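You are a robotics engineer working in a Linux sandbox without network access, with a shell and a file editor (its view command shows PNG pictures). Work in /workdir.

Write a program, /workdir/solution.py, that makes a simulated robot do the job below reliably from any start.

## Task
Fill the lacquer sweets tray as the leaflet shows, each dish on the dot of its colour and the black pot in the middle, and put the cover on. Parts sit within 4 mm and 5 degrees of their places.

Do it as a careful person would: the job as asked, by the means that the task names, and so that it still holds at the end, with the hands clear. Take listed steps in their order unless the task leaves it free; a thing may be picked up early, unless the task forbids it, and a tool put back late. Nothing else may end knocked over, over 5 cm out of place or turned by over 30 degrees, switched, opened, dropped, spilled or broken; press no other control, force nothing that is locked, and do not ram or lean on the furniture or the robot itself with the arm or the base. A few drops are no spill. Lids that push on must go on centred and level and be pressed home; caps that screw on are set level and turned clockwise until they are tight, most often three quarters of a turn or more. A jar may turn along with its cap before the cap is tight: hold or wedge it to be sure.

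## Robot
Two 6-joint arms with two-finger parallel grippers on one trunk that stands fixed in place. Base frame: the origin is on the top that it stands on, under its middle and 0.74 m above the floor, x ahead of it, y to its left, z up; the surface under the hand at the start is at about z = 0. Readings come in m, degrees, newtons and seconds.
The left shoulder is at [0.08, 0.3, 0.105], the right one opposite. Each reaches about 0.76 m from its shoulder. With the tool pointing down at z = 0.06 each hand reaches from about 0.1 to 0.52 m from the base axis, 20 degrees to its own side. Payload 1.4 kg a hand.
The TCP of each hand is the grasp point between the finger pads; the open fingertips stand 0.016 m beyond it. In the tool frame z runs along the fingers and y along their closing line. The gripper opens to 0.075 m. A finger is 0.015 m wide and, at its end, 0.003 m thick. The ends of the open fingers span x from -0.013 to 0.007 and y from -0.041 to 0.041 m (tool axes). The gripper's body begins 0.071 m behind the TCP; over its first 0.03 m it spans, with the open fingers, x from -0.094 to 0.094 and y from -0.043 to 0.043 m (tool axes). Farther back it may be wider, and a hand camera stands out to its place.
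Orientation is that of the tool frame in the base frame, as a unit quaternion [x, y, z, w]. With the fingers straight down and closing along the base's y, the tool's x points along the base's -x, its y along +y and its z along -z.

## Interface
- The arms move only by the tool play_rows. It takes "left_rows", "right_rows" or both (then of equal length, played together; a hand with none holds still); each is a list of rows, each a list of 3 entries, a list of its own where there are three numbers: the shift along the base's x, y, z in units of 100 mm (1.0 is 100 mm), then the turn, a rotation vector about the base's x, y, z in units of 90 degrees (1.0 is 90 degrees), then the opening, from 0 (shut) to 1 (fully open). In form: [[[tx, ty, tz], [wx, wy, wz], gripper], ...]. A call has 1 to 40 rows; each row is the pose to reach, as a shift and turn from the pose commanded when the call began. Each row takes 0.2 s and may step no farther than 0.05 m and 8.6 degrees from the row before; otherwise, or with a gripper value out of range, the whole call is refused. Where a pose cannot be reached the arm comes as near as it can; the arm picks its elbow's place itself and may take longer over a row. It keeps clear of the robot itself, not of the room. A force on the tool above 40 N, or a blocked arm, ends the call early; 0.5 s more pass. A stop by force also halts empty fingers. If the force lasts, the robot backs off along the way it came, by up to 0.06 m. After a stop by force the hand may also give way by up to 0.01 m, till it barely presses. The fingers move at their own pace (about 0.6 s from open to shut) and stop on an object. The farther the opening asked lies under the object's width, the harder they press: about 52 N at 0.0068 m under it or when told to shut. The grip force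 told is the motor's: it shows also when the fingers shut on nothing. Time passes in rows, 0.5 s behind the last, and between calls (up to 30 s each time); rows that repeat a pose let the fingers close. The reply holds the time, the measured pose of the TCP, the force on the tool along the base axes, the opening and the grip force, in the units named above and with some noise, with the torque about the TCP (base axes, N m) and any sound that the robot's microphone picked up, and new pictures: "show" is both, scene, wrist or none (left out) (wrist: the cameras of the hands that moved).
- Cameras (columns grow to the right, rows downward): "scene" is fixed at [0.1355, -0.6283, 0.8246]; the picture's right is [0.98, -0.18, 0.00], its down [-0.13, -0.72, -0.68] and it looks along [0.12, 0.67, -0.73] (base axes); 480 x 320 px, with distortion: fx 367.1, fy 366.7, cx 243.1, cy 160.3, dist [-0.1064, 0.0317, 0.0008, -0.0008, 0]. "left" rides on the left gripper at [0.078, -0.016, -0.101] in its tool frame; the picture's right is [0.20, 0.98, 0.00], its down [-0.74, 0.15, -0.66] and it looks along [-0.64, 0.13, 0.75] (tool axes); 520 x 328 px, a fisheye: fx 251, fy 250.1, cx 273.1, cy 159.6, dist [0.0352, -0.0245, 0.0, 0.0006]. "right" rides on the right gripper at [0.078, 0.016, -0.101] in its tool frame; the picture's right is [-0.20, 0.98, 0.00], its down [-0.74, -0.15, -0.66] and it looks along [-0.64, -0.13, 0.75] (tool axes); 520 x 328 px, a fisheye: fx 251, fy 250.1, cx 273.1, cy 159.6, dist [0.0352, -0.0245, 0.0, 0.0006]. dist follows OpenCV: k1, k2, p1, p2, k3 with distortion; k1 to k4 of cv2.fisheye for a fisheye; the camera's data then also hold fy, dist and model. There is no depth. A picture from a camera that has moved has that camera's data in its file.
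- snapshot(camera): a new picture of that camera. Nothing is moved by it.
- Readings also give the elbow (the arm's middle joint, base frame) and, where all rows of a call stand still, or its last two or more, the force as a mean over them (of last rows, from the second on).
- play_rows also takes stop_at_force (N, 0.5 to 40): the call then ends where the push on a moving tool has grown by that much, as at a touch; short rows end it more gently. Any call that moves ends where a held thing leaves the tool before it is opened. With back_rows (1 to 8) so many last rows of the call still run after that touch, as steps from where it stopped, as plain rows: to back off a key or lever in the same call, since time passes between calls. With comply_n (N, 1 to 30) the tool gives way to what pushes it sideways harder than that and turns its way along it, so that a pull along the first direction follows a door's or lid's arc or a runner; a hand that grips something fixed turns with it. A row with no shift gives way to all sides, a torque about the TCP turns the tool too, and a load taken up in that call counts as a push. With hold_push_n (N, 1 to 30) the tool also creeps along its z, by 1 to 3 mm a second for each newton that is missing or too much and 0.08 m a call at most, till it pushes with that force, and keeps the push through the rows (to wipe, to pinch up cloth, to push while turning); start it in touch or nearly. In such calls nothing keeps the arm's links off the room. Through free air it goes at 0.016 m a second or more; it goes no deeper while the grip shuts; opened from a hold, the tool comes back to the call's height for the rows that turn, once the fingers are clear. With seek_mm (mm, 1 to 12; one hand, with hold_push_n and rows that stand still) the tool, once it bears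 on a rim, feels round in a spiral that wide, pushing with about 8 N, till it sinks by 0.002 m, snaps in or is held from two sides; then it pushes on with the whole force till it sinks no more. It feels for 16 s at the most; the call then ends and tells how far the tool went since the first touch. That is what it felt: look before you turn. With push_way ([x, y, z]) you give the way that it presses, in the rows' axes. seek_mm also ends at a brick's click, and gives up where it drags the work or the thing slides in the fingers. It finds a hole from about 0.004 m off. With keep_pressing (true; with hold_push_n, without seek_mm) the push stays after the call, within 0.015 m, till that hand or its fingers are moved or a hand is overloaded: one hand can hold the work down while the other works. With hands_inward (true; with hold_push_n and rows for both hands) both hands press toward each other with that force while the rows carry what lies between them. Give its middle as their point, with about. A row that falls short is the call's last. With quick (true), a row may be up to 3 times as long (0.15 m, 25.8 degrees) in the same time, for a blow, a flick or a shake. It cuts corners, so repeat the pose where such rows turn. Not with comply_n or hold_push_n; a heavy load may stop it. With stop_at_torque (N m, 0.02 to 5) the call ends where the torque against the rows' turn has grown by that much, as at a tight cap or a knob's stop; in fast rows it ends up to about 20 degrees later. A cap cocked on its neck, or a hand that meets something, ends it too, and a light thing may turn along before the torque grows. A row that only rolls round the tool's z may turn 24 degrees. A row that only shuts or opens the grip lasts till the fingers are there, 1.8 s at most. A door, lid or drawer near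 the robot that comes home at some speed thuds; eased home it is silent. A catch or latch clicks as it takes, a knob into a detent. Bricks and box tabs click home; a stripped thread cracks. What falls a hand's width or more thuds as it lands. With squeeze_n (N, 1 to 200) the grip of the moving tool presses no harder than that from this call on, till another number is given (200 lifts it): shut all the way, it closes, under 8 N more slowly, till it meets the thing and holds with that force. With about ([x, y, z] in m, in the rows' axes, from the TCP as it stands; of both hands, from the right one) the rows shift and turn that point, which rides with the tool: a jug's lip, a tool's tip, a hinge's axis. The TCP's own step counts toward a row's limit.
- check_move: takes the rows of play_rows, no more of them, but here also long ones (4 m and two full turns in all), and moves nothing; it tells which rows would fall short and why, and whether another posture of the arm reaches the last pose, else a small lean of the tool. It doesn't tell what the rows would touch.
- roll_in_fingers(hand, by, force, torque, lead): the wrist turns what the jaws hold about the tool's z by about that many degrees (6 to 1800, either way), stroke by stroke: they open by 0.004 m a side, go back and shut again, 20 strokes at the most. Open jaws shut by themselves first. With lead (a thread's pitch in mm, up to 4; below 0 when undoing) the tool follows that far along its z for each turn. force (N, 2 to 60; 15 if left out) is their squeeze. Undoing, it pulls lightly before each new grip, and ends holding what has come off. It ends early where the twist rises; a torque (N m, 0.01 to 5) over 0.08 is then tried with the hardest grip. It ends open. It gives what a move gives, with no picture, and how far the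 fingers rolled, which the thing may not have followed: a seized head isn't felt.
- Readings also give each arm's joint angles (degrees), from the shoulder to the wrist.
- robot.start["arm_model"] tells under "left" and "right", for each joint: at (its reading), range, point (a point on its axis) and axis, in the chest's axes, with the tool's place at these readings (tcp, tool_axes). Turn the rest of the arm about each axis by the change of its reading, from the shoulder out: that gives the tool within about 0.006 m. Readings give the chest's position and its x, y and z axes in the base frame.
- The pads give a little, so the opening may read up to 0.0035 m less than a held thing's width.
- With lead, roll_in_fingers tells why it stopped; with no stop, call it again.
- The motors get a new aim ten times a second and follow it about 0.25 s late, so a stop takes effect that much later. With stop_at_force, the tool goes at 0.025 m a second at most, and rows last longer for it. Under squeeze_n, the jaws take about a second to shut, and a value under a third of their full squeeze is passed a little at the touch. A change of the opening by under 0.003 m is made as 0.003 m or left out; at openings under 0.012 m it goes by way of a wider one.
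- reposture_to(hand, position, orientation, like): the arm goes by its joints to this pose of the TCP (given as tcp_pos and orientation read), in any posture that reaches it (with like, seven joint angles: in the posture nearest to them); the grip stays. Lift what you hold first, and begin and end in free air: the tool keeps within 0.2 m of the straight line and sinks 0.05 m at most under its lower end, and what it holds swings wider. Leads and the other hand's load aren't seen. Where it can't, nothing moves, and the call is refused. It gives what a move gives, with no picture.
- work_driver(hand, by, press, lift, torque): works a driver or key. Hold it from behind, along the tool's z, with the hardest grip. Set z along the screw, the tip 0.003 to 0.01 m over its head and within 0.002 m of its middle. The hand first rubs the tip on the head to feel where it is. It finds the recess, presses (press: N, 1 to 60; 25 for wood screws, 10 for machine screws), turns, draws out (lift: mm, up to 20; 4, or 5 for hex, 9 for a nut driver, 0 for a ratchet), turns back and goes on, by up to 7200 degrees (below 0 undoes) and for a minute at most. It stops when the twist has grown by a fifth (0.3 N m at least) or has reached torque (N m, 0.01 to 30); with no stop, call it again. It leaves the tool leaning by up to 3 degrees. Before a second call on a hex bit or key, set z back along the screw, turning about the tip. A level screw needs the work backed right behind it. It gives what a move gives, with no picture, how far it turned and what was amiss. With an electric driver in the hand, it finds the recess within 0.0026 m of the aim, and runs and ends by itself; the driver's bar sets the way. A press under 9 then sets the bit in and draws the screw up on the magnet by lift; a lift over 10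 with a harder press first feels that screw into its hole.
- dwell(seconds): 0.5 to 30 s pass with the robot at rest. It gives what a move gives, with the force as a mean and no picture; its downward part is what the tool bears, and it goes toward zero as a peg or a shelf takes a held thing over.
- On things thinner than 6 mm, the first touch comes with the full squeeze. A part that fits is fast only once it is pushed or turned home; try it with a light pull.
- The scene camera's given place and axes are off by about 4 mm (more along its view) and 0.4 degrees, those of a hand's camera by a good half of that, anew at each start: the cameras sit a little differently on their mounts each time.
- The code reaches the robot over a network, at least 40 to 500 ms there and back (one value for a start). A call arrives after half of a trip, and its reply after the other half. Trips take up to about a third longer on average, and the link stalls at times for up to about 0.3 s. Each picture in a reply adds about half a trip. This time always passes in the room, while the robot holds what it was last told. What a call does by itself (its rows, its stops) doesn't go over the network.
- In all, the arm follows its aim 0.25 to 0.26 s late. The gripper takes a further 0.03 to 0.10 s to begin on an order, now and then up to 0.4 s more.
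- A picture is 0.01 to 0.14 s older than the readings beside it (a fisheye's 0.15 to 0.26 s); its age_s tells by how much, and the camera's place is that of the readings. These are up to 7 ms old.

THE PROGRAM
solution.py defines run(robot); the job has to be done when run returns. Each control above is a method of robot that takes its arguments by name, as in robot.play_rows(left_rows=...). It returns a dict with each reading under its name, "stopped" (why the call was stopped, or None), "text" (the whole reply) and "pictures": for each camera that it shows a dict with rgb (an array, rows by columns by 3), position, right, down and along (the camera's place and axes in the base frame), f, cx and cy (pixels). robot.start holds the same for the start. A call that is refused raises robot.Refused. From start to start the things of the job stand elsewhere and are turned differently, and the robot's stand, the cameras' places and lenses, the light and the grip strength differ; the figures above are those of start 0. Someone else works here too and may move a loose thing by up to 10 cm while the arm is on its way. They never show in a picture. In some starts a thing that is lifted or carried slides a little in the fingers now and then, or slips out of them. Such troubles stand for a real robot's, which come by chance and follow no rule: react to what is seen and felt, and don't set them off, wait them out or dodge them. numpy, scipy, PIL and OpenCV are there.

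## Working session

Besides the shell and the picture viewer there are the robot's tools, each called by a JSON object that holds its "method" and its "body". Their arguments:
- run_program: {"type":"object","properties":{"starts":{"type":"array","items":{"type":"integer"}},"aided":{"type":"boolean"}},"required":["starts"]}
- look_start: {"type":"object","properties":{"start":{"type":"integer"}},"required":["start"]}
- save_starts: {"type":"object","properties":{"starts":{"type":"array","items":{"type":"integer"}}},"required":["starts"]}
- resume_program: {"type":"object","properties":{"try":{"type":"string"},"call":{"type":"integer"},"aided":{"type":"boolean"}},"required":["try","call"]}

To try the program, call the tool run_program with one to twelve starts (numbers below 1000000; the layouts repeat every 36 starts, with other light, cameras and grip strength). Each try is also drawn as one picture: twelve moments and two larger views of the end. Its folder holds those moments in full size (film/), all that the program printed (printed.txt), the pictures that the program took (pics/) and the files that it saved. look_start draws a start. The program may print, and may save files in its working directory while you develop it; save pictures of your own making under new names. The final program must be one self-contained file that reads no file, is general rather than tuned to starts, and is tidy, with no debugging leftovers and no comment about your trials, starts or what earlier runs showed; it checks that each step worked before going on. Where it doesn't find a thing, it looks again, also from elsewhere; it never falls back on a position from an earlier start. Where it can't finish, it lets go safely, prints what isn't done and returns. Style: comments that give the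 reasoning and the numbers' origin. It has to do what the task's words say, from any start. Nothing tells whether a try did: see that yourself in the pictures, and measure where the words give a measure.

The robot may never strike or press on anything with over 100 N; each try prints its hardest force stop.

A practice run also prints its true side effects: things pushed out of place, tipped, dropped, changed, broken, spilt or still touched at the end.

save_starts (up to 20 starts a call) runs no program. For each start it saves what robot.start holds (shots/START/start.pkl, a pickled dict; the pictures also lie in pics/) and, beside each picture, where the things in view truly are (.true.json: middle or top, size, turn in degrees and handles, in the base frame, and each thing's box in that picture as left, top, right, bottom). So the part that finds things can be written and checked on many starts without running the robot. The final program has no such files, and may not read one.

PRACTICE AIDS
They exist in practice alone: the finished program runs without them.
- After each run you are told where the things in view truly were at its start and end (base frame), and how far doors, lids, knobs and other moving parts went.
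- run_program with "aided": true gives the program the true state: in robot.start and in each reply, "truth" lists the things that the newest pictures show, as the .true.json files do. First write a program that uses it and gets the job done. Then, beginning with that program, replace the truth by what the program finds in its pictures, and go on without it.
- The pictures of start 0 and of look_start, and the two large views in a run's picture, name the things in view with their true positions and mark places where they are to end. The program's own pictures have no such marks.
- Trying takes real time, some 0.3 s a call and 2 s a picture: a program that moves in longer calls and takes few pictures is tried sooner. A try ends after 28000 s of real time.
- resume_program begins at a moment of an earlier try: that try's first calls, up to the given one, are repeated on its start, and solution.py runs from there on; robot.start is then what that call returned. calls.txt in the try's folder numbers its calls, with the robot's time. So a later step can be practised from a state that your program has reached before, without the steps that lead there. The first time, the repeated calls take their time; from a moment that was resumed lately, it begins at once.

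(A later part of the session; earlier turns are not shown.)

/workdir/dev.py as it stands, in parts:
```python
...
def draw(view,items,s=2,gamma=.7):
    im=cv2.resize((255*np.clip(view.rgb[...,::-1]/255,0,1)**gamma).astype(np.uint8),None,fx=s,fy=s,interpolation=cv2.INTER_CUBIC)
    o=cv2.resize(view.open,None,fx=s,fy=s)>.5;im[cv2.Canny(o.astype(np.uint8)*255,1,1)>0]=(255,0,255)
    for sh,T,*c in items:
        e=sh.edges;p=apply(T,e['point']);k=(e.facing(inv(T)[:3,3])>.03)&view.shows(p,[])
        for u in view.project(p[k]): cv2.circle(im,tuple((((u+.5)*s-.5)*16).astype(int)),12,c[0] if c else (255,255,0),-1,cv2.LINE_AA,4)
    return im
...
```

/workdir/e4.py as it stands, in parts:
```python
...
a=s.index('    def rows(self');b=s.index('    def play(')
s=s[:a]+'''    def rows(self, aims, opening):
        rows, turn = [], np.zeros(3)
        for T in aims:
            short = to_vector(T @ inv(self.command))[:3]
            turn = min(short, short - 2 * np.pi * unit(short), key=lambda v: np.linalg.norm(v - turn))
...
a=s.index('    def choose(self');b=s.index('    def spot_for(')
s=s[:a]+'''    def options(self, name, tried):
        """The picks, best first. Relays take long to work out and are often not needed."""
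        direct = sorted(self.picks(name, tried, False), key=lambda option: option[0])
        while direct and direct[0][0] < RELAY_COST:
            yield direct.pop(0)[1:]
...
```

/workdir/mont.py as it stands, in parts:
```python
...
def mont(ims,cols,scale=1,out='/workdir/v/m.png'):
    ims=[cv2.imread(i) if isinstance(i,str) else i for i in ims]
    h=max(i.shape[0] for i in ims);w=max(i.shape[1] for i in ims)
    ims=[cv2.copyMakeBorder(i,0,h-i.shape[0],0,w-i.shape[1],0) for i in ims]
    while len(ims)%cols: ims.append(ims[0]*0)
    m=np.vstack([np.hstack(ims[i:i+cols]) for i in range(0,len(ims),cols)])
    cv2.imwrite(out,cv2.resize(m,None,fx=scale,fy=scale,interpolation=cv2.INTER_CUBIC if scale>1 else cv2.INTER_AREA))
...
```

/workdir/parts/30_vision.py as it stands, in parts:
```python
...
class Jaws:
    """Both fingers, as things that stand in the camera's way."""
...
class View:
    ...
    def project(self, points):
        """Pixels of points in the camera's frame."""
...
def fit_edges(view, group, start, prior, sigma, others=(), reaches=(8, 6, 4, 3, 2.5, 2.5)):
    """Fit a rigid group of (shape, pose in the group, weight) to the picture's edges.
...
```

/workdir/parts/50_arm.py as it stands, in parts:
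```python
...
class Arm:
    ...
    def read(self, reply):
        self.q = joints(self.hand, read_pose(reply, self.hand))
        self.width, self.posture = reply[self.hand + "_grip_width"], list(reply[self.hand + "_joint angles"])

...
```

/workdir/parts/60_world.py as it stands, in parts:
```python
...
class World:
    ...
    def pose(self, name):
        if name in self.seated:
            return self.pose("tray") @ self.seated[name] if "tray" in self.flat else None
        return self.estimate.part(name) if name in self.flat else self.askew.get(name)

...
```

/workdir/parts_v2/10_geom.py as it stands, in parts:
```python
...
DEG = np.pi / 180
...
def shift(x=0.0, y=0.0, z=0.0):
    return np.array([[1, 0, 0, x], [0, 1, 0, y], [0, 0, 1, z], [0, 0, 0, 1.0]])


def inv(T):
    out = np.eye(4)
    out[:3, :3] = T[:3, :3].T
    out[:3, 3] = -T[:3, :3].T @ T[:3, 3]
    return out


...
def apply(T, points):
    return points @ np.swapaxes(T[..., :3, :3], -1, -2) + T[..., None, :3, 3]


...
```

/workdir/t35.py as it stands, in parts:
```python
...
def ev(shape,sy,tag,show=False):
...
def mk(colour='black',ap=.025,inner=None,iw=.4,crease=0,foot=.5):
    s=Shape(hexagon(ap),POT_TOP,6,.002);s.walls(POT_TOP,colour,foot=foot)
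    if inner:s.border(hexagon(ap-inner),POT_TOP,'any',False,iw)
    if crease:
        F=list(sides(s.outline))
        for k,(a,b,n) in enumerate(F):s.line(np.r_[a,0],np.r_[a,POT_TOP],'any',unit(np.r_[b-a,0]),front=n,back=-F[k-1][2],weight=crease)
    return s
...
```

```bash
cd /workdir; cat parts/80_job.py shim.py; cat dev.py cases.py mkbench.py t35.py sub.py show.sh mont.py
```

```text
# ---------------------------------------------------------------- the job

# Bearing (degrees, toward the arm's own side) and distance of the places from which each hand
# looks over the table. The last is also where it waits, with its elbow out of the other arm's way.
LOOKOUTS = [(0, 0.33), (-40, 0.32), (-70, 0.16), (-25, 0.16), (20, 0.16), (65, 0.16), (40, 0.31)]
LOOKOUT_HEIGHT = 0.15
SQUEEZE = 30   # N; firm on rigid lacquer, and well under the gripper's most
TOUCH = 15     # N; above the joints' friction, which also shows as force
ATTEMPTS = 14  # per part; a relay, a slip or a part that was moved each take one


class Missing(Exception):
    """A thing is not to be seen from anywhere."""


class Job:
    def __init__(self, robot):
        self.robot = robot
        mounts = {hand: inv(read_pose(robot.start, hand)) @ View(robot.start["pictures"][hand]).read
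                  for hand in HANDS}
        self.estimate = Estimate(mounts)
        self.arms = [Arm(robot, hand, self.estimate) for hand in HANDS]
        self.world = World(self.estimate)
        self.planner = Planner(self.world, self.arms)
        self.troubles = (Setback, robot.Refused)
        self.working = list(self.arms)  # the arms that are not parked
        self.tried = []                 # the grips tried on the present part where it now lies

    # ------------------------------------------------------------ getting about

    def follow(self, arm, goal):
        arm.trim, way = np.zeros(6), self.planner.way(arm, goal)
        stopped = "no clear way" if way is None else arm.play(way)
        if stopped:
            raise Setback(stopped)
        arm.anchor()

    def park(self, arm):
        if arm in self.working:
            bearing, distance = LOOKOUTS[-1]
            self.follow(arm, from_polar(arm.hand, SIDE[arm.hand] * bearing * DEG, distance, LOOKOUT_HEIGHT))
            self.working.remove(arm)

    def make_room(self, arm):
        """Only one arm at a time is over the table."""
        for other in self.arms:
            if other is not arm:
                self.park(other)

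    def travel(self, arm, goal):
        self.make_room(arm)
        self.working = [arm]
        self.follow(arm, goal)

    def approach(self, arm, goal, tolerance):
        stopped = arm.move(goal, pace=0.015)
        if stopped:
            raise Setback(stopped)
        arm.settle(goal, tolerance)

    # ------------------------------------------------------------ looking

    def look_round(self, arm, places):
        """Pictures from above the table, from those of these bearings and distances that can be reached."""
        for bearing, distance in places:
            goal = from_polar(arm.hand, bearing, distance, LOOKOUT_HEIGHT)
            if self.planner.body_room(goal, None) > 0.01:
                arm.opening = FULL_OPENING
                try:
                    self.travel(arm, goal)
                except self.troubles as trouble:
                    print(f"looking round: {trouble}")
                    continue
                yield arm.look()

    def survey(self, turn):
        """Look over the whole table for what is missing, with the bearings turned by so many degrees."""
        views = []
        for arm in self.arms:
            if arm.held is None:
                views += self.look_round(arm, [(SIDE[arm.hand] * (a + turn) * DEG, r) for a, r in LOOKOUTS])
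        views.append(View(self.robot.snapshot(camera="scene")["pictures"]["scene"]).classify())
        present = {*self.world.known(), *self.world.seated, *(arm.held for arm in self.arms)}
        self.world.take_stock(views, [name for name in ("tray", "cover") if name not in present])
        if "leaflet" not in present:
            self.world.find_leaflet(views)
        self.world.take_stock(views, [name for name in STEPS[:-1] if name not in present])

    def locate(self, name):
        """Look for a missing part with an empty hand: round where it was last, then everywhere."""
        world = self.world
        if world.pose(name) is not None:
            return
        self.tried = []
        if name in world.last_seen:
            near = world.last_seen[name]
            arm = min((arm for arm in self.arms if arm.held is None),
                      key=lambda arm: to_polar(arm.hand, near)[1] + 0.1 * (arm not in self.working))
            bearing, distance = to_polar(arm.hand, near)[:2]
            # The camera sees best what lies 5 to 10 cm beyond the fingers.
            places = [(bearing + aside / max(distance, 0.2), np.clip(distance - short, 0.14, 0.42))
                      for short, aside in ((0.07, 0), (0.17, 0), (0.10, 0.10), (0.10, -0.10), (-0.03, 0))]
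            for view in self.look_round(arm, places):
                world.glance(view, [])
                if world.update(view, name):
                    if name in world.fallen and gap(world.pose("tray") @ seat(name), world.pose(name))[0] < 0.01:
                        world.check_seat(view, name)  # it may have dropped right into its place
                    if world.pose(name) is not None:
                        return
        for turn in (0, 17, -12):
            self.survey(turn)
            if world.pose(name) is not None:
                return
        raise Missing(f"the {name} is nowhere to be seen")

    def confirm(self, arm, name, planned):
        """Look at a part that a plan relies on; give its pose, turned to match the planned one."""
        view = arm.look()
        if not self.world.update(view, name):
            self.world.lose(name, planned)
            raise Setback(f"the {name} is no longer there")
        self.world.glance(view, [name])
        T = self.world.pose(name)
        T = T @ nearest_turn(name, T, planned)
        distance, angle = gap(T, planned)
        if distance > 0.025 or angle > 12 * DEG:
            self.tried = []
            raise Setback(f"the {name} has moved")
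        return T

    # ------------------------------------------------------------ handling

    def choose(self, name):
        """The best pick that the robot's own check of reach and collisions lets pass."""
        for arm, opening, pick, grasp in itertools.islice(self.planner.options(name, self.tried), 200):
            way = self.planner.way(arm, self.world.pose(name) @ pick)
            if way is not None:
                self.make_room(arm)
                if not arm.would_fall_short(way, opening):
                    return arm, opening, pick, grasp
        raise Setback("no grip reaches both the part and its place")

    def pick(self, name):
        grip, T = GRIPS[name], self.world.pose(name)
        arm, arm.opening, pick, grasp = self.choose(name)
        self.tried.append((arm.hand, grasp))

        def above(height):
            return T @ arm.raised(pick, grip.top + height)

        self.travel(arm, arm.raised(above(0.035), EMPTY_FLOOR))
        for height, tolerance in ((0.012, 0.003), (0.006, 0.002)):
            T = self.confirm(arm, name, T)
            if arm.slack(T @ pick) < 0:
                raise Setback("the grip is out of reach")
            self.approach(arm, above(height), tolerance)
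        if arm.move(T @ pick, pace=0.005, stop_at_force=TOUCH):
            raise Setback("the fingers met something on the way down")
        arm.settle(T @ pick, 0.0015)
        if gap(arm.tool(), T @ pick)[0] > 0.005:
            raise Setback("the fingers did not get to the grip")
        arm.set_opening(0, squeeze_n=SQUEEZE)
        if abs(arm.width - grip.width) > 0.005:
            raise Setback("the fingers did not close on the part")
        arm.held, arm.held_seen = name, inv(grasp @ self.estimate.mount(arm.hand))
        self.world.lose(name, T)
        self.approach(arm, shift(z=0.03) @ arm.tool(), 0.01)
        arm.look(fresh=True)
        return arm

    def let_go(self, arm):
        """Open just enough, since neighbours are near, and rise straight up."""
        name, T = arm.held, arm.tool() @ inv(arm.grasp())
        arm.set_opening(GRIPS[name].release)
        arm.held = None
        self.world.askew[name] = T
        self.approach(arm, arm.raised(arm.tool(), T[2, 3] + GRIPS[name].top + 0.035), 0.01)

    def set_down(self, arm):
        """Put the part on a free place on the table, to be taken anew."""
        name, spot = arm.held, self.planner.spot_for(arm)
        self.travel(arm, shift(z=0.05) @ spot @ arm.grasp())
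        self.world.glance(arm.look(), [])
        if self.planner.clearance(apply(spot, SHAPES[name].solids[0].corners), name) < 0.005:
            raise Setback("something has been put where the part was to go")
        self.approach(arm, shift(z=0.012) @ spot @ arm.grasp(), 0.002)
        arm.move(shift(z=-0.004) @ spot @ arm.grasp(), pace=0.005, stop_at_force=TOUCH)
        self.let_go(arm)
        self.world.lay(name, self.world.pose(name))
        self.world.update(arm.look(), name)

    def insert(self, arm, turn, first_try):
        """Lower the part into its place in steps. The part and the tray show in the same picture,
        so the arm's own errors drop out of the comparison."""
        name, tray = arm.held, self.world.pose("tray")

        def above(height):
            return shift(z=height) @ tray @ seat(name) @ rot_z(2 * np.pi * turn / SHAPES[name].turns) @ arm.grasp()

        self.travel(arm, above(0.07))
        # First over the neighbours' tops, then just over the rim, then down; if it lands on
        # something, it goes back up and down again.
        for step, (height, tolerance) in enumerate([(0.045, 0.0015), (0.021, 0.001)] + 3 * [(0.018, 0.0007)]):
            if name != "cover":
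                self.confirm(arm, "tray", tray)
            elif not self.world.peer(arm.look()) and step == 0 and first_try:
                self.world.lose("tray", tray)  # the other hand will tell whether it is gone or under glare
                raise Setback("the tray does not show through the cover")
            tray = self.world.pose("tray")
            if (arm.tool() @ inv(arm.grasp()))[2, 3] < FLOOR + 0.004:
                break
            if not np.isfinite(self.planner.seat_costs(arm, name, arm.grasp()[None], leeway=3)[0, turn]):
                raise Setback("the place cannot be reached with this grip")
            self.approach(arm, above(height), tolerance)
            if height < 0.02:
                arm.move(above(-0.002), pace=0.005, stop_at_force=TOUCH)
                self.estimate.loosen("tray")
        self.let_go(arm)
        self.estimate.loosen("tray")
        self.world.fallen.add(name)
        view = arm.look()
        if name == "cover":
            self.world.peer(view)
        else:
            self.world.update(view, "tray")
        self.world.check_seat(view, name)

    def regroup(self):
        """After a setback: find out whether the fingers still hold their part, and loosen empty ones."""
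        for arm in self.working:
            if arm.held is not None:
                arm.read(self.robot.dwell(seconds=1))  # the jaws take a moment to close on nothing
            if arm.has_dropped():
                self.world.lose(arm.held, arm.tool() @ inv(arm.grasp()))
                self.world.fallen.add(arm.held)
                arm.held = None
            if arm.held is None and arm.opening == 0:
                arm.set_opening(arm.width + 0.012)

    def holder(self):
        return next((arm for arm in self.arms if arm.held is not None), None)

    def bring(self, name):
        """Get one part into its place, planning anew after each setback; tell whether it is there."""
        self.tried, insertions = [], 0
        for _ in range(ATTEMPTS):
            try:
                self.locate("tray")
                if self.holder() is None:
                    self.locate(name)
                    if name in self.world.seated:
                        break
                    self.pick(name)
                    insertions = 0
                arm = self.holder()
                costs = self.planner.seat_costs(arm, name, arm.grasp()[None], leeway=2)[0]
                if np.isfinite(costs).any() and insertions < 3:
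                    insertions += 1
                    self.insert(arm, costs.argmin(), insertions == 1)
                else:
                    self.set_down(arm)
            except self.troubles as trouble:
                print(f"{name}: {trouble}")
                self.regroup()
            if name in self.world.seated:
                break
        return name in self.world.seated

    def withdraw(self):
        """Put down what is still in a hand, and take both hands away."""
        for _ in range(4):
            try:
                if self.holder() is not None:
                    self.set_down(self.holder())
                for arm in self.arms:
                    self.park(arm)
                return
            except self.troubles as trouble:
                print(f"withdrawing: {trouble}")
                self.regroup()

    def do(self):
        try:
            for name in STEPS:
                if not self.bring(name):
                    break
        except Missing as missing:
            print(missing)
        self.withdraw()
        undone = [name for name in STEPS if name not in self.world.seated]
        print("Not in place: " + ", ".join(undone) if undone else "The tray is filled and covered.")


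def run(robot):
    Job(robot).do()


# ======== development shim
import pickle, time, traceback
NAME={'lacquer sweets tray':'tray','melon seed pot':'pot','lacquer cover':'cover','leaflet':'leaflet',**{c+' sweets dish':c for c in DOTS}}
def _f(v):return '['+' '.join('%5.1f'%x for x in v)+']'
def _md(T):v=to_vector(T);return _f(v[:3]/DEG)+_f(v[3:]*1e3)
class Rec:
    def __init__(s,robot):s.r=robot;s.start=robot.start;s.Refused=robot.Refused;s.log=[('start',{},robot.start)];s.truth={};s.t=0;s.note(robot.start)
    def note(s,r):
        for t in r.get('truth') or []:
            if t['name'] in NAME:s.truth[NAME[t['name']]]=t
        s.t=r.get('t',s.t);s.last=r
    def __getattr__(s,n):
        def call(**k):
            r=getattr(s.r,n)(**k);s.log.append((n,k,r));s.note(r);return r
        return call
REC=None;VERB=True
import builtins
DIAG=[];BRIEF=[]
def say(*a):
    DIAG.append(' '.join(['%3d %5.0f'%(len(REC.log)-1,REC.t),*map(str,a)]))
def print(*a):say('!!',*a);BRIEF.append(' '.join(map(str,a))[-1500 if 'Traceback' in str(a) else 0:][:1500 if 'Traceback' in str(a) else 70])
def _tp(n):
    t=REC.truth.get(n);return None if t is None else shift(t['centre'][0],t['centre'][1],t['foot_top_z'][0])@rot_z(t['yaw']*DEG)
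def _wrap(cls,name,before=None,after=None):
    f=getattr(cls,name)
    def g(s,*a,**k):
        if before:before(s,*a,**k)
        r=f(s,*a,**k)
        if after:after(s,r,*a,**k)
        return r
    setattr(cls,name,g)
def _fit(f):return 'NONE' if f is None else 'sup %.2f amt %3.0f match %.2f'%(f.support,f.amount,f.match)
def _true(n):
    if n in REC.truth and 'tray' in REC.truth:
        T=inv(_tp('tray')@seat(n))@_tp(n);return 'TRUE '+_md(T@nearest_turn(n,T,np.eye(4)))[19:]+' yaw %.0f tilt %s'%(yaw_of(T@nearest_turn(n,T,np.eye(4)))/DEG,REC.truth[n]['tilt'])
    return ''
_wrap(Job,'choose',after=lambda s,r,n:say('== pick',n,r[0].hand,'tilt %.0f lean %.0f open %.0f'%(tilt_of(r[3]@DOWN)/DEG,gap(r[2],r[3])[1]/DEG,r[1]*1e3),'at',_f(s.world.pose(n)[:3,3]*1e3),'q',_f(joints(r[0].hand,s.world.pose(n)@r[2])/DEG)))
_wrap(Job,'insert',before=lambda s,arm,*a:say('== insert',arm.held))
_wrap(Job,'set_down',before=lambda s,arm,*a:say('== set down',arm.held))
_wrap(Job,'survey',after=lambda s,r,t:say('survey',*['%s%s'%(n,_f(s.world.pose(n)[:2,3]*1e3)) if s.world.pose(n) is not None else n+' MISSING' for n in SHAPES]))
_fih=fit_in_hand
def fit_in_hand(v,n,tool,w,T,fresh):
    r=_fih(v,n,tool,w,T,fresh);say('   in hand'+' FRESH'*fresh,_fit(r)[:16],_md(inv(tool)@r.pose@inv(T)@tool));return r
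def _tr(s,r,v,n,e=None):
    say('   glance' if GL else '   track',n,_fit(r),'' if r is None else _md(inv(s.pose(n) if e is None else e)@v.pose@r.pose))
GL=[]
_wrap(World,'in_seat',after=lambda s,r,v,n,p:say('   in seat',n,_fit(r),'' if r is None else _md(inv(s.pose('tray')@p)@v.pose@r.pose)))
_wrap(World,'glance',before=lambda *a:GL.append(1),after=lambda *a:GL.clear())
_wrap(World,'track',after=_tr)
_wrap(World,'lay',before=lambda s,n,T:n in s.flat and say('   RELAID',n,_md(inv(s.pose(n))@T)))
_wrap(Arm,'would_fall_short',after=lambda s,r,w,o:r and say('   check',s.hand,o,REC.last[s.hand+' hand would fall short'].split('(',1)[1][:130]))
def _pl(s,r,poses,pace=0,pause=0,**o):
    if r or o:say('   play',s.hand,o,'stopped:',r,'width %.1f'%(s.width*1e3),'F',_f(REC.last[s.hand+'_ft_force']),_md(inv(poses[-1])@s.tool()) if len(poses) else '')
_wrap(Arm,'play',after=_pl)
def _se(s,r,goal,tol,*a,**k):
    if tol<.002:say('   settled',_md(inv(s.within_reach([goal])[0])@s.tool()),'F',_f(REC.last[s.hand+'_ft_force']))
_wrap(Arm,'settle',after=_se)
LAST=[None]
_wrap(World,'fit',after=lambda s,r,*a,**k:LAST.append(r))
def _pe(s,r,v):
    say('   peer',r,_fit(max(LAST[-7:],key=lambda f:f.support)));del LAST[:]
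    if JOB.holder():_co(0,s.pose('tray'),JOB.holder(),'tray',0)
_wrap(World,'peer',after=_pe)
def _co(s,r,arm,n,planned):
    if n=='tray' and arm.held:
        T=inv(r@seat(arm.held))@arm.tool()@inv(arm.grasp());say('   held vs seat',_md(T@nearest_turn(arm.held,T,np.eye(4))),_true(arm.held))
_wrap(Job,'confirm',after=_co)
_wrap(World,'check_seat',after=lambda s,r,v,n:say('** inspect',n,'seated' if n in s.seated else 'NOT SEATED',_true(n)))
_wrap(World,'detect',after=lambda s,r,v,n,fallen=False:SV[0] or say('   detect',n,fallen,_fit(r),'' if r is None else _md(v.pose@r.pose)))
SV=[0,0]
_wrap(World,'take_stock',before=lambda *a:SV.__setitem__(0,1),after=lambda *a:SV.__setitem__(0,0))
class Abort(BaseException):pass
def _lim(s,t):
    SV[1]+=1
    if SV[1]>3:raise Abort('too many surveys')
_wrap(Job,'survey',before=_lim)
def run(robot):
    global REC,JOB
    REC=Rec(robot);t0=time.time()
    try:JOB=Job(REC);JOB.do()
    except (Exception,Abort):print(traceback.format_exc())
    finally:
        print('cpu %.0f real %.0f'%(time.process_time(),time.time()-t0))
        builtins.print('\n'.join(BRIEF[-8:]))
        if not isinstance(robot.start.get('replay'),bool):
            open('diag.txt','w').write('\n'.join(DIAG)+'\n')
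            for n,k,r in REC.log:
                r.pop('text',0)
                for p in (r.get('pictures') or {}).values():p.pop('rgb',0)
            pickle.dump(REC.log,open('log.pkl','wb'))
import glob,pickle,time,sys
for _f in sorted(glob.glob('/workdir/parts/*.py')): exec(compile(open(_f).read(),_f,'exec'))
from mont import mont
np.set_printoptions(precision=2,suppress=True,linewidth=170,sign=' ',floatmode='fixed')
NAME={'lacquer sweets tray':'tray','melon seed pot':'pot','lacquer cover':'cover','leaflet':'leaflet',**{c+' sweets dish':c for c in DOTS}}
def tposes(things): return {NAME[t['name']]:shift(t['centre'][0],t['centre'][1],t['foot_top_z'][0])@rot_z(t['yaw']*DEG) for t in things if t['name'] in NAME}
def toolpose(r,h):
    T=shift(*r[h+'_tcp_pos']);T[:3,:3]=Rotation.from_quat(r[h+'_orientation']).as_matrix();return T
def draw(view,items,s=2,gamma=.7):
    im=cv2.resize((255*np.clip(view.rgb[...,::-1]/255,0,1)**gamma).astype(np.uint8),None,fx=s,fy=s,interpolation=cv2.INTER_CUBIC)
    o=cv2.resize(view.open,None,fx=s,fy=s)>.5;im[cv2.Canny(o.astype(np.uint8)*255,1,1)>0]=(255,0,255)
    for sh,T,*c in items:
        e=sh.edges;p=apply(T,e['point']);k=(e.facing(inv(T)[:3,3])>.03)&view.shows(p,[])
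        for u in view.project(p[k]): cv2.circle(im,tuple((((u+.5)*s-.5)*16).astype(int)),12,c[0] if c else (255,255,0),-1,cv2.LINE_AA,4)
    return im
def mmdeg(v): return np.r_[v[:3]/DEG,v[3:]*1e3]
def cases(d): return pickle.load(open(glob.glob('/workdir/runs/%03d_start*/cases.pkl'%d)[0] if isinstance(d,int) else '/workdir/runs/%s/cases.pkl'%d,'rb'))
def cview(c):
    v=View(c['pic']);v.pose=c['cam'];v.hand=c['hand']
    for sign in (-1,1): v.open[v.mask(finger(c['width'],sign),inv(c['mount']),4)]=0
    v.open[v.rays[...,1]>.36]=0
    return v.classify()
def cshow(c,names=('tray',),s=1.5,marks=True):
    v=cview(c);it=[(SHAPES[n],inv(v.pose)@c['poses'][n],(0,255,0)) for n in names if n in c['poses']]+([(SHAPES[c['held']],c['held_seen'])] if c['held'] else [])
    return draw(v,it if marks else [],s)
def cworld(c):
    est=Estimate({});w=World(est)
    for n,T in c['poses'].items():
        if n in c['seated']:w.seated[n]=c['seated'][n]
        elif n in c['flat']:w.lay(n,T)
        else:w.askew[n]=T
    return w
def fs(f):return 'NONE' if f is None else 'sup %.2f amt %3.0f m %.2f'%(f.support,f.amount,f.match)
def bare(c):
    v=View(c['pic']);v.pose=c['cam'];v.hand=c['hand'];v.open[v.rays[...,1]>.36]=0;return v.classify()
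def carry(c):
    v=bare(c)
    if c['held']:
        v.carried=[(SHAPES[c['held']],c['held_seen'])]
        for s in SHAPES[c['held']].masks:v.open[v.mask(s,c['held_seen'],2)]=0
    for s in Jaws(c['width']).screens:v.open[v.mask(s,inv(c['mount']),4)]=0
    return v
# cases.py <run dir>...: replay a run with its own solution.py; store per snapshot the program's belief after using the picture
import sys,pickle,numpy as np,io,contextlib,glob,cv2
def load(d):
    log=pickle.load(open(d+'/log.pkl','rb'));fs={c:sorted(glob.glob(d+'/pics/*_%s.png'%c),key=lambda f:int(f.split('/')[-1].split('_')[0])) for c in ('left','right','scene')}
    for n,k,r in log:
        r.setdefault('text',' '.join(v for a,v in r.items() if 'fall short' in a))
        for c,p in (r.get('pictures') or {}).items():p['rgb']=cv2.imread(fs[c].pop(0))[...,::-1].copy()
    log[0][2]['replay']=True;return log
class Done(BaseException):pass
class Replay:
    class Refused(Exception):pass
    def __init__(s,log,hook):s.log=log;s.i=0;s.start=log[0][2];s.hook=hook
    def __getattr__(s,n):
        def call(**k):
            s.hook(s.i);s.i+=1
            if s.i>=len(s.log) or s.log[s.i][0]!=n:raise Done
            return s.log[s.i][2]
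        return call
for d in sys.argv[1:] if __name__=='__main__' else []:
    d,_,lim=d.partition(':');log=load(d)[:int(lim or 9999)];G={};exec(open(d+'/solution.py').read(),G);out={}
    def hook(i):
        if log[i][0]=='snapshot' and log[i][1]['camera']!='scene':
            J=G['JOB'];h=log[i][1]['camera'];arm=J.arms[h=='right'];cam=J.estimate.camera(h,arm.q);w=J.world
            out[i]=dict(hand=h,pic=log[i][2]['pictures'][h],truth=dict(G['REC'].truth),width=arm.width,mount=J.estimate.mounts[h],cam=cam,held=arm.held,held_seen=arm.held_seen,
                poses={n:w.pose(n) for n in w.known()},seated=dict(w.seated),flat=set(w.flat))
    try:
        with contextlib.redirect_stdout(io.StringIO()):G['run'](Replay(log,hook))
    except Done:pass
    pickle.dump(out,open(d+'/cases.pkl','wb'));print(d,len(out),max(out),len(log))
# compact list of cases for benchmarks: bench.pkl = [(run, call, case)]
import glob,pickle,sys
out=[]
for f in sorted(glob.glob('runs/01[6-9]*/cases.pkl')+glob.glob('runs/02*/cases.pkl')):
    C=pickle.load(open(f,'rb'));prev=None
    for i,c in C.items():
        c['before']=None if prev is None else {k:prev[k] for k in('poses','held','held_seen','seated','flat')};prev=c
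        out.append((f.split('/')[1],i,c))
pickle.dump(out,open('bench.pkl','wb'));print(len(out))
# held pot against truth
exec(open('dev.py').read())
B=pickle.load(open('bench.pkl','rb'));V=[];first=None
for d,i,c in B:
    if c['held']!='pot':first=None;continue
    if first is None:first=c
    t=c['truth']['pot'];tp=tposes(c['truth'].values());X=inv(tp['tray'])@tp['pot'];X[2,3]=t['centre'][2]
    if np.hypot(*X[:2,3])>.015 or 'tray' not in c['poses'] or t['tilt']>4:continue
    w=cworld(dict(c,flat={'tray'}));v=carry(c);T=inv(v.pose)@w.pose('tray');T=w.fit(v,'tray',T,T,spread(1,6,15,6)).pose
    b=bare(c);G=T@X@shift(z=-.028);G=G@nearest_turn('pot',G,c['held_seen'])
    V.append((d,i,c,b,G,[(SHAPES[n],T@inv(w.pose('tray'))@w.pose(n)) for n in w.known()],t['tilt']))
print(len(V));del B
def ev(shape,sy,tag,show=False):
    R=[];rng=np.random.default_rng(0)
    for d,i,c,b,G,scr,tilt in V:
        tool=inv(c['mount']);place=inv(tool)@G;S=tool@shift(*rng.normal(size=3)*[.0015,0,.0015])
        f=fit_edges(b,[(shape,place,1.)],S,S,np.r_[np.array([1.2,sy,1.2])*DEG,.008,.0025,.008],[(Jaws(c['width']+.008),tool)]+scr)
        mid=shift(z=.028);E=inv(G@mid)@f.pose@place@mid;ax=rot_z(yaw_of(inv(G)@tool@DOWN))[:3,:3];e=to_vector(E)
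        R.append([*(ax.T@e[:3]/DEG),*(ax.T@e[3:]*1e3),f.support])
        if show:print(d,i,tilt,np.array(R[-1]))
    R=np.array(R);print(tag,sy,'mean',R.mean(0),'sd',R.std(0)[:6],'max',np.abs(R).max(0)[:6])
def mk(colour='black',ap=.025,inner=None,iw=.4,crease=0,foot=.5):
    s=Shape(hexagon(ap),POT_TOP,6,.002);s.walls(POT_TOP,colour,foot=foot)
    if inner:s.border(hexagon(ap-inner),POT_TOP,'any',False,iw)
    if crease:
        F=list(sides(s.outline))
        for k,(a,b,n) in enumerate(F):s.line(np.r_[a,0],np.r_[a,POT_TOP],'any',unit(np.r_[b-a,0]),front=n,back=-F[k-1][2],weight=crease)
    return s
if __name__=='__main__':
  for sy in (10,1.5):
    ev(mk(),sy,'dark');ev(mk(foot=1),sy,'foot1')
    for inner in (.0015,.002,.0025):ev(mk(inner=inner,foot=1),sy,'inner %g'%inner)
    ev(mk(crease=.5,foot=1),sy,'crease')
    ev(mk(ap=.0255,foot=1),sy,'ap')
def sub(f,a,b,n=1):
    f=f if '/' in f or '.' in f else __import__('glob').glob('/workdir/parts/%s*'%f)[0]
    s=open(f).read();assert s.count(a)>=1,(f,a);assert n==0 or s.count(a)==n,(f,a,s.count(a));open(f,'w').write(s.replace(a,b))
#!/bin/sh
# brief view of a run's print
grep -v -e glance -e settled -e 'in hand' -e '  track' -e 'held vs' -e 'stopped: None' "$@" | cut -c1-190
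import sys,cv2,numpy as np
def mont(ims,cols,scale=1,out='/workdir/v/m.png'):
    ims=[cv2.imread(i) if isinstance(i,str) else i for i in ims]
    h=max(i.shape[0] for i in ims);w=max(i.shape[1] for i in ims)
    ims=[cv2.copyMakeBorder(i,0,h-i.shape[0],0,w-i.shape[1],0) for i in ims]
    while len(ims)%cols: ims.append(ims[0]*0)
    m=np.vstack([np.hstack(ims[i:i+cols]) for i in range(0,len(ims),cols)])
    cv2.imwrite(out,cv2.resize(m,None,fx=scale,fy=scale,interpolation=cv2.INTER_CUBIC if scale>1 else cv2.INTER_AREA))
if __name__=='__main__': mont(sys.argv[3:],int(sys.argv[1]),float(sys.argv[2]))
```

```bash
cd /workdir; cat > t36.py <<'E'
__name__='x'
exec(open('t35.py').read())
sh=mk(ap=.0255,foot=1,inner=.0015)
ev(sh,1.0,'a',True)
ims=[]
rng=np.random.default_rng(0)
for d,i,c,b,G,scr,tilt in V:
    tool=inv(c['mount']);place=inv(tool)@G;S=tool@shift(*rng.normal(size=3)*[.0015,0,.0015])
    f=fit_edges(b,[(sh,place,1.)],S,S,np.r_[np.array([1.2,1,1.2])*DEG,.008,.0025,.008],[(Jaws(c['width']+.008),tool)]+scr)
    e=np.linalg.norm((inv(G)@f.pose@place)[:3,3])
    im=draw(b,[(sh,G,(0,255,0)),(sh,f.pose@place,(255,255,0))],3)
    u=(b.project(apply(G,np.array([[0,0,.03]])))[0]*3).astype(int)
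    im=cv2.copyMakeBorder(im,200,200,200,200,0)[u[1]:u[1]+400,u[0]:u[0]+400].copy()
    cv2.putText(im,'%s %d %.1f'%(d,i,e*1e3),(5,15),0,.5,(255,255,255));ims.append((e,im))
ims.sort(key=lambda a:-a[0]);mont([a[1] for a in ims[:8]],4)
E
python3 t36.py | head -60
```

```text
64
016_start2 246 1 [ 0.40 -0.06 -0.10  1.66 -0.26 -1.91  0.55]
016_start2 249 2 [ 0.34  2.86 -0.15 -3.98 -0.05  3.19  0.58]
016_start2 254 3 [ 0.24 -0.31 -0.37  1.23 -0.17 -1.05  0.62]
016_start2 260 3 [ 0.35 -1.12 -0.30  1.45  0.30 -0.79  0.67]
016_start21 224 3 [ 0.16 -3.02 -0.05  1.76  1.68 -2.11  0.70]
016_start21 226 3 [ 0.47 -1.47  0.26  1.35  2.01 -2.32  0.51]
016_start21 229 3 [ 1.33  0.12  0.27 -3.55  0.36  1.49  0.56]
016_start21 233 2 [ 1.13 -0.12 -0.08 -1.50  0.07  0.24  0.55]
016_start27 256 1 [-0.30 -1.07 -0.58  2.83  0.72 -0.92  0.72]
016_start27 258 1 [-0.30 -0.79 -0.56  2.98 -0.70 -1.07  0.55]
016_start27 260 1 [-0.01 -0.46 -0.34  1.86 -0.22 -0.39  0.64]
016_start27 266 1 [-0.52  0.92 -0.34  3.58 -0.21 -1.64  0.59]
016_start3 242 2 [-1.15 -0.19  0.18  2.78 -1.15 -1.64  0.58]
016_start3 244 2 [-1.06  3.61 -0.39 -8.71  0.87  5.19  0.44]
016_start3 247 2 [ 0.23  0.42 -0.09 -0.71 -0.02  1.22  0.46]
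016_start3 252 1 [-1.58  0.64  0.06  2.66 -0.74 -1.86  0.57]
016_start8 257 1 [-0.54 -0.59  0.23  0.06  0.42 -0.83  0.52]
016_start8 300 0 [-0.38  2.83  0.14 -1.10 -1.23  0.83  0.52]
016_start8 302 3 [-0.29 -2.41 -0.42  4.30  1.22 -3.01  0.63]
016_start8 305 3 [-1.54  3.95 -0.79 -5.71 -0.96  2.79  0.54]
016_start8 309 4 [-0.22  0.07 -0.13 -2.62 -0.11  0.88  0.58]
016_start8 315 4 [-0.44 -1.27  0.57 -0.75 -0.05 -0.33  0.55]
017_start1 236 3 [-2.99 -0.92  0.69  1.32 -0.33 -0.59  0.47]
017_start1 239 3 [-0.53 -0.93  0.34  2.84  1.65 -2.62  0.50]
017_start1 242 3 [-0.09  0.48  0.44 -2.39 -0.37  0.59  0.52]
017_start1 247 3 [-0.39 -0.95  0.14  0.82  0.60 -1.32  0.54]
017_start16 313 3 [ 0.15  0.27 -0.39  0.21  2.14  2.98  0.32]
017_start16 315 2 [  0.01   0.05   0.09   3.25   0.44 -11.52   0.52]
017_start16 375 3 [ 0.57 -0.33 -0.39  3.38 -1.20 -2.94  0.58]
017_start16 378 3 [-0.09 -1.11 -0.01  3.06 -2.00 -2.51  0.68]
017_start16 384 3 [-0.10 -0.53 -0.19  1.93 -1.59 -2.08  0.67]
017_start17 402 2 [-1.15  0.29 -0.08  2.36 -1.25 -2.25  0.57]
017_start17 497 1 [ 0.33 -0.34 -0.18  3.85  0.57 -1.26  0.68]
017_start17 500 2 [ 0.85 -0.54  0.20  3.31  0.77 -1.87  0.57]
017_start17 503 2 [-1.08 -0.16  1.00  1.54 -0.18 -1.27  0.64]
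017_start17 509 2 [ 0.25 -0.87  0.33  1.74  0.50 -1.48  0.65]
017_start19 257 1 [-0.04  1.47  0.35  4.77  0.41 -0.39  0.66]
017_start19 262 1 [ 0.79  0.27  0.57  4.64  0.71 -0.59  0.60]
017_start19 265 1 [ 0.35  0.61 -0.10  3.69  0.49 -0.16  0.49]
017_start19 271 1 [ 0.39 -0.65  0.01  3.18  0.23 -0.48  0.47]
017_start24 276 1 [ 0.16  0.27 -0.01  3.24  0.33 -2.16  0.62]
017_start24 279 1 [-0.03 -0.76  0.09  3.99 -0.10 -1.76  0.60]
017_start24 282 2 [-0.38 -0.25  0.23  3.18 -0.33 -1.84  0.58]
017_start24 286 1 [-0.21 -0.12  0.04  2.81 -0.72 -2.16  0.50]
017_start26 217 1 [-0.19 -0.37  0.09  2.85 -1.10 -2.19  0.54]
017_start26 219 2 [-2.92  3.19 -0.08 -9.20 -2.16  6.27  0.51]
017_start26 222 3 [-0.19  1.01 -0.15 -1.20  0.35  0.80  0.42]
017_start26 228 3 [-1.31  0.74  0.04 -2.48  0.21  2.14  0.50]
017_start34 285 0 [ 0.08 -0.47  0.81  2.83 -0.19 -1.28  0.51]
017_start34 290 2 [-0.19 -1.55  0.11  2.39 -0.31 -1.10  0.47]
017_start34 293 1 [ 0.07 -0.70  0.96  1.49  0.32 -0.81  0.59]
017_start34 296 2 [-1.60 -0.63  0.62 -1.25 -1.55  0.91  0.43]
017_start35 245 3 [ 0.84 -1.45  0.80  3.42 -0.15 -1.03  0.64]
017_start35 248 3 [ 0.73 -2.05  0.46  3.96 -0.12 -0.76  0.64]
017_start35 251 4 [-0.49 -1.15  0.70 -4.45 -1.50  0.68  0.51]
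017_start35 256 4 [ 0.14 -1.61  0.72 -2.92 -1.68  0.10  0.55]
017_start5 246 1 [ 0.72  0.32 -0.51  3.19  0.60 -1.71  0.63]
017_start5 249 2 [-0.58  3.02 -0.22 -5.62 -1.71  4.68  0.45]
017_start5 252 2 [ 0.25  0.09 -0.10  1.73  0.58 -1.28  0.58]
```

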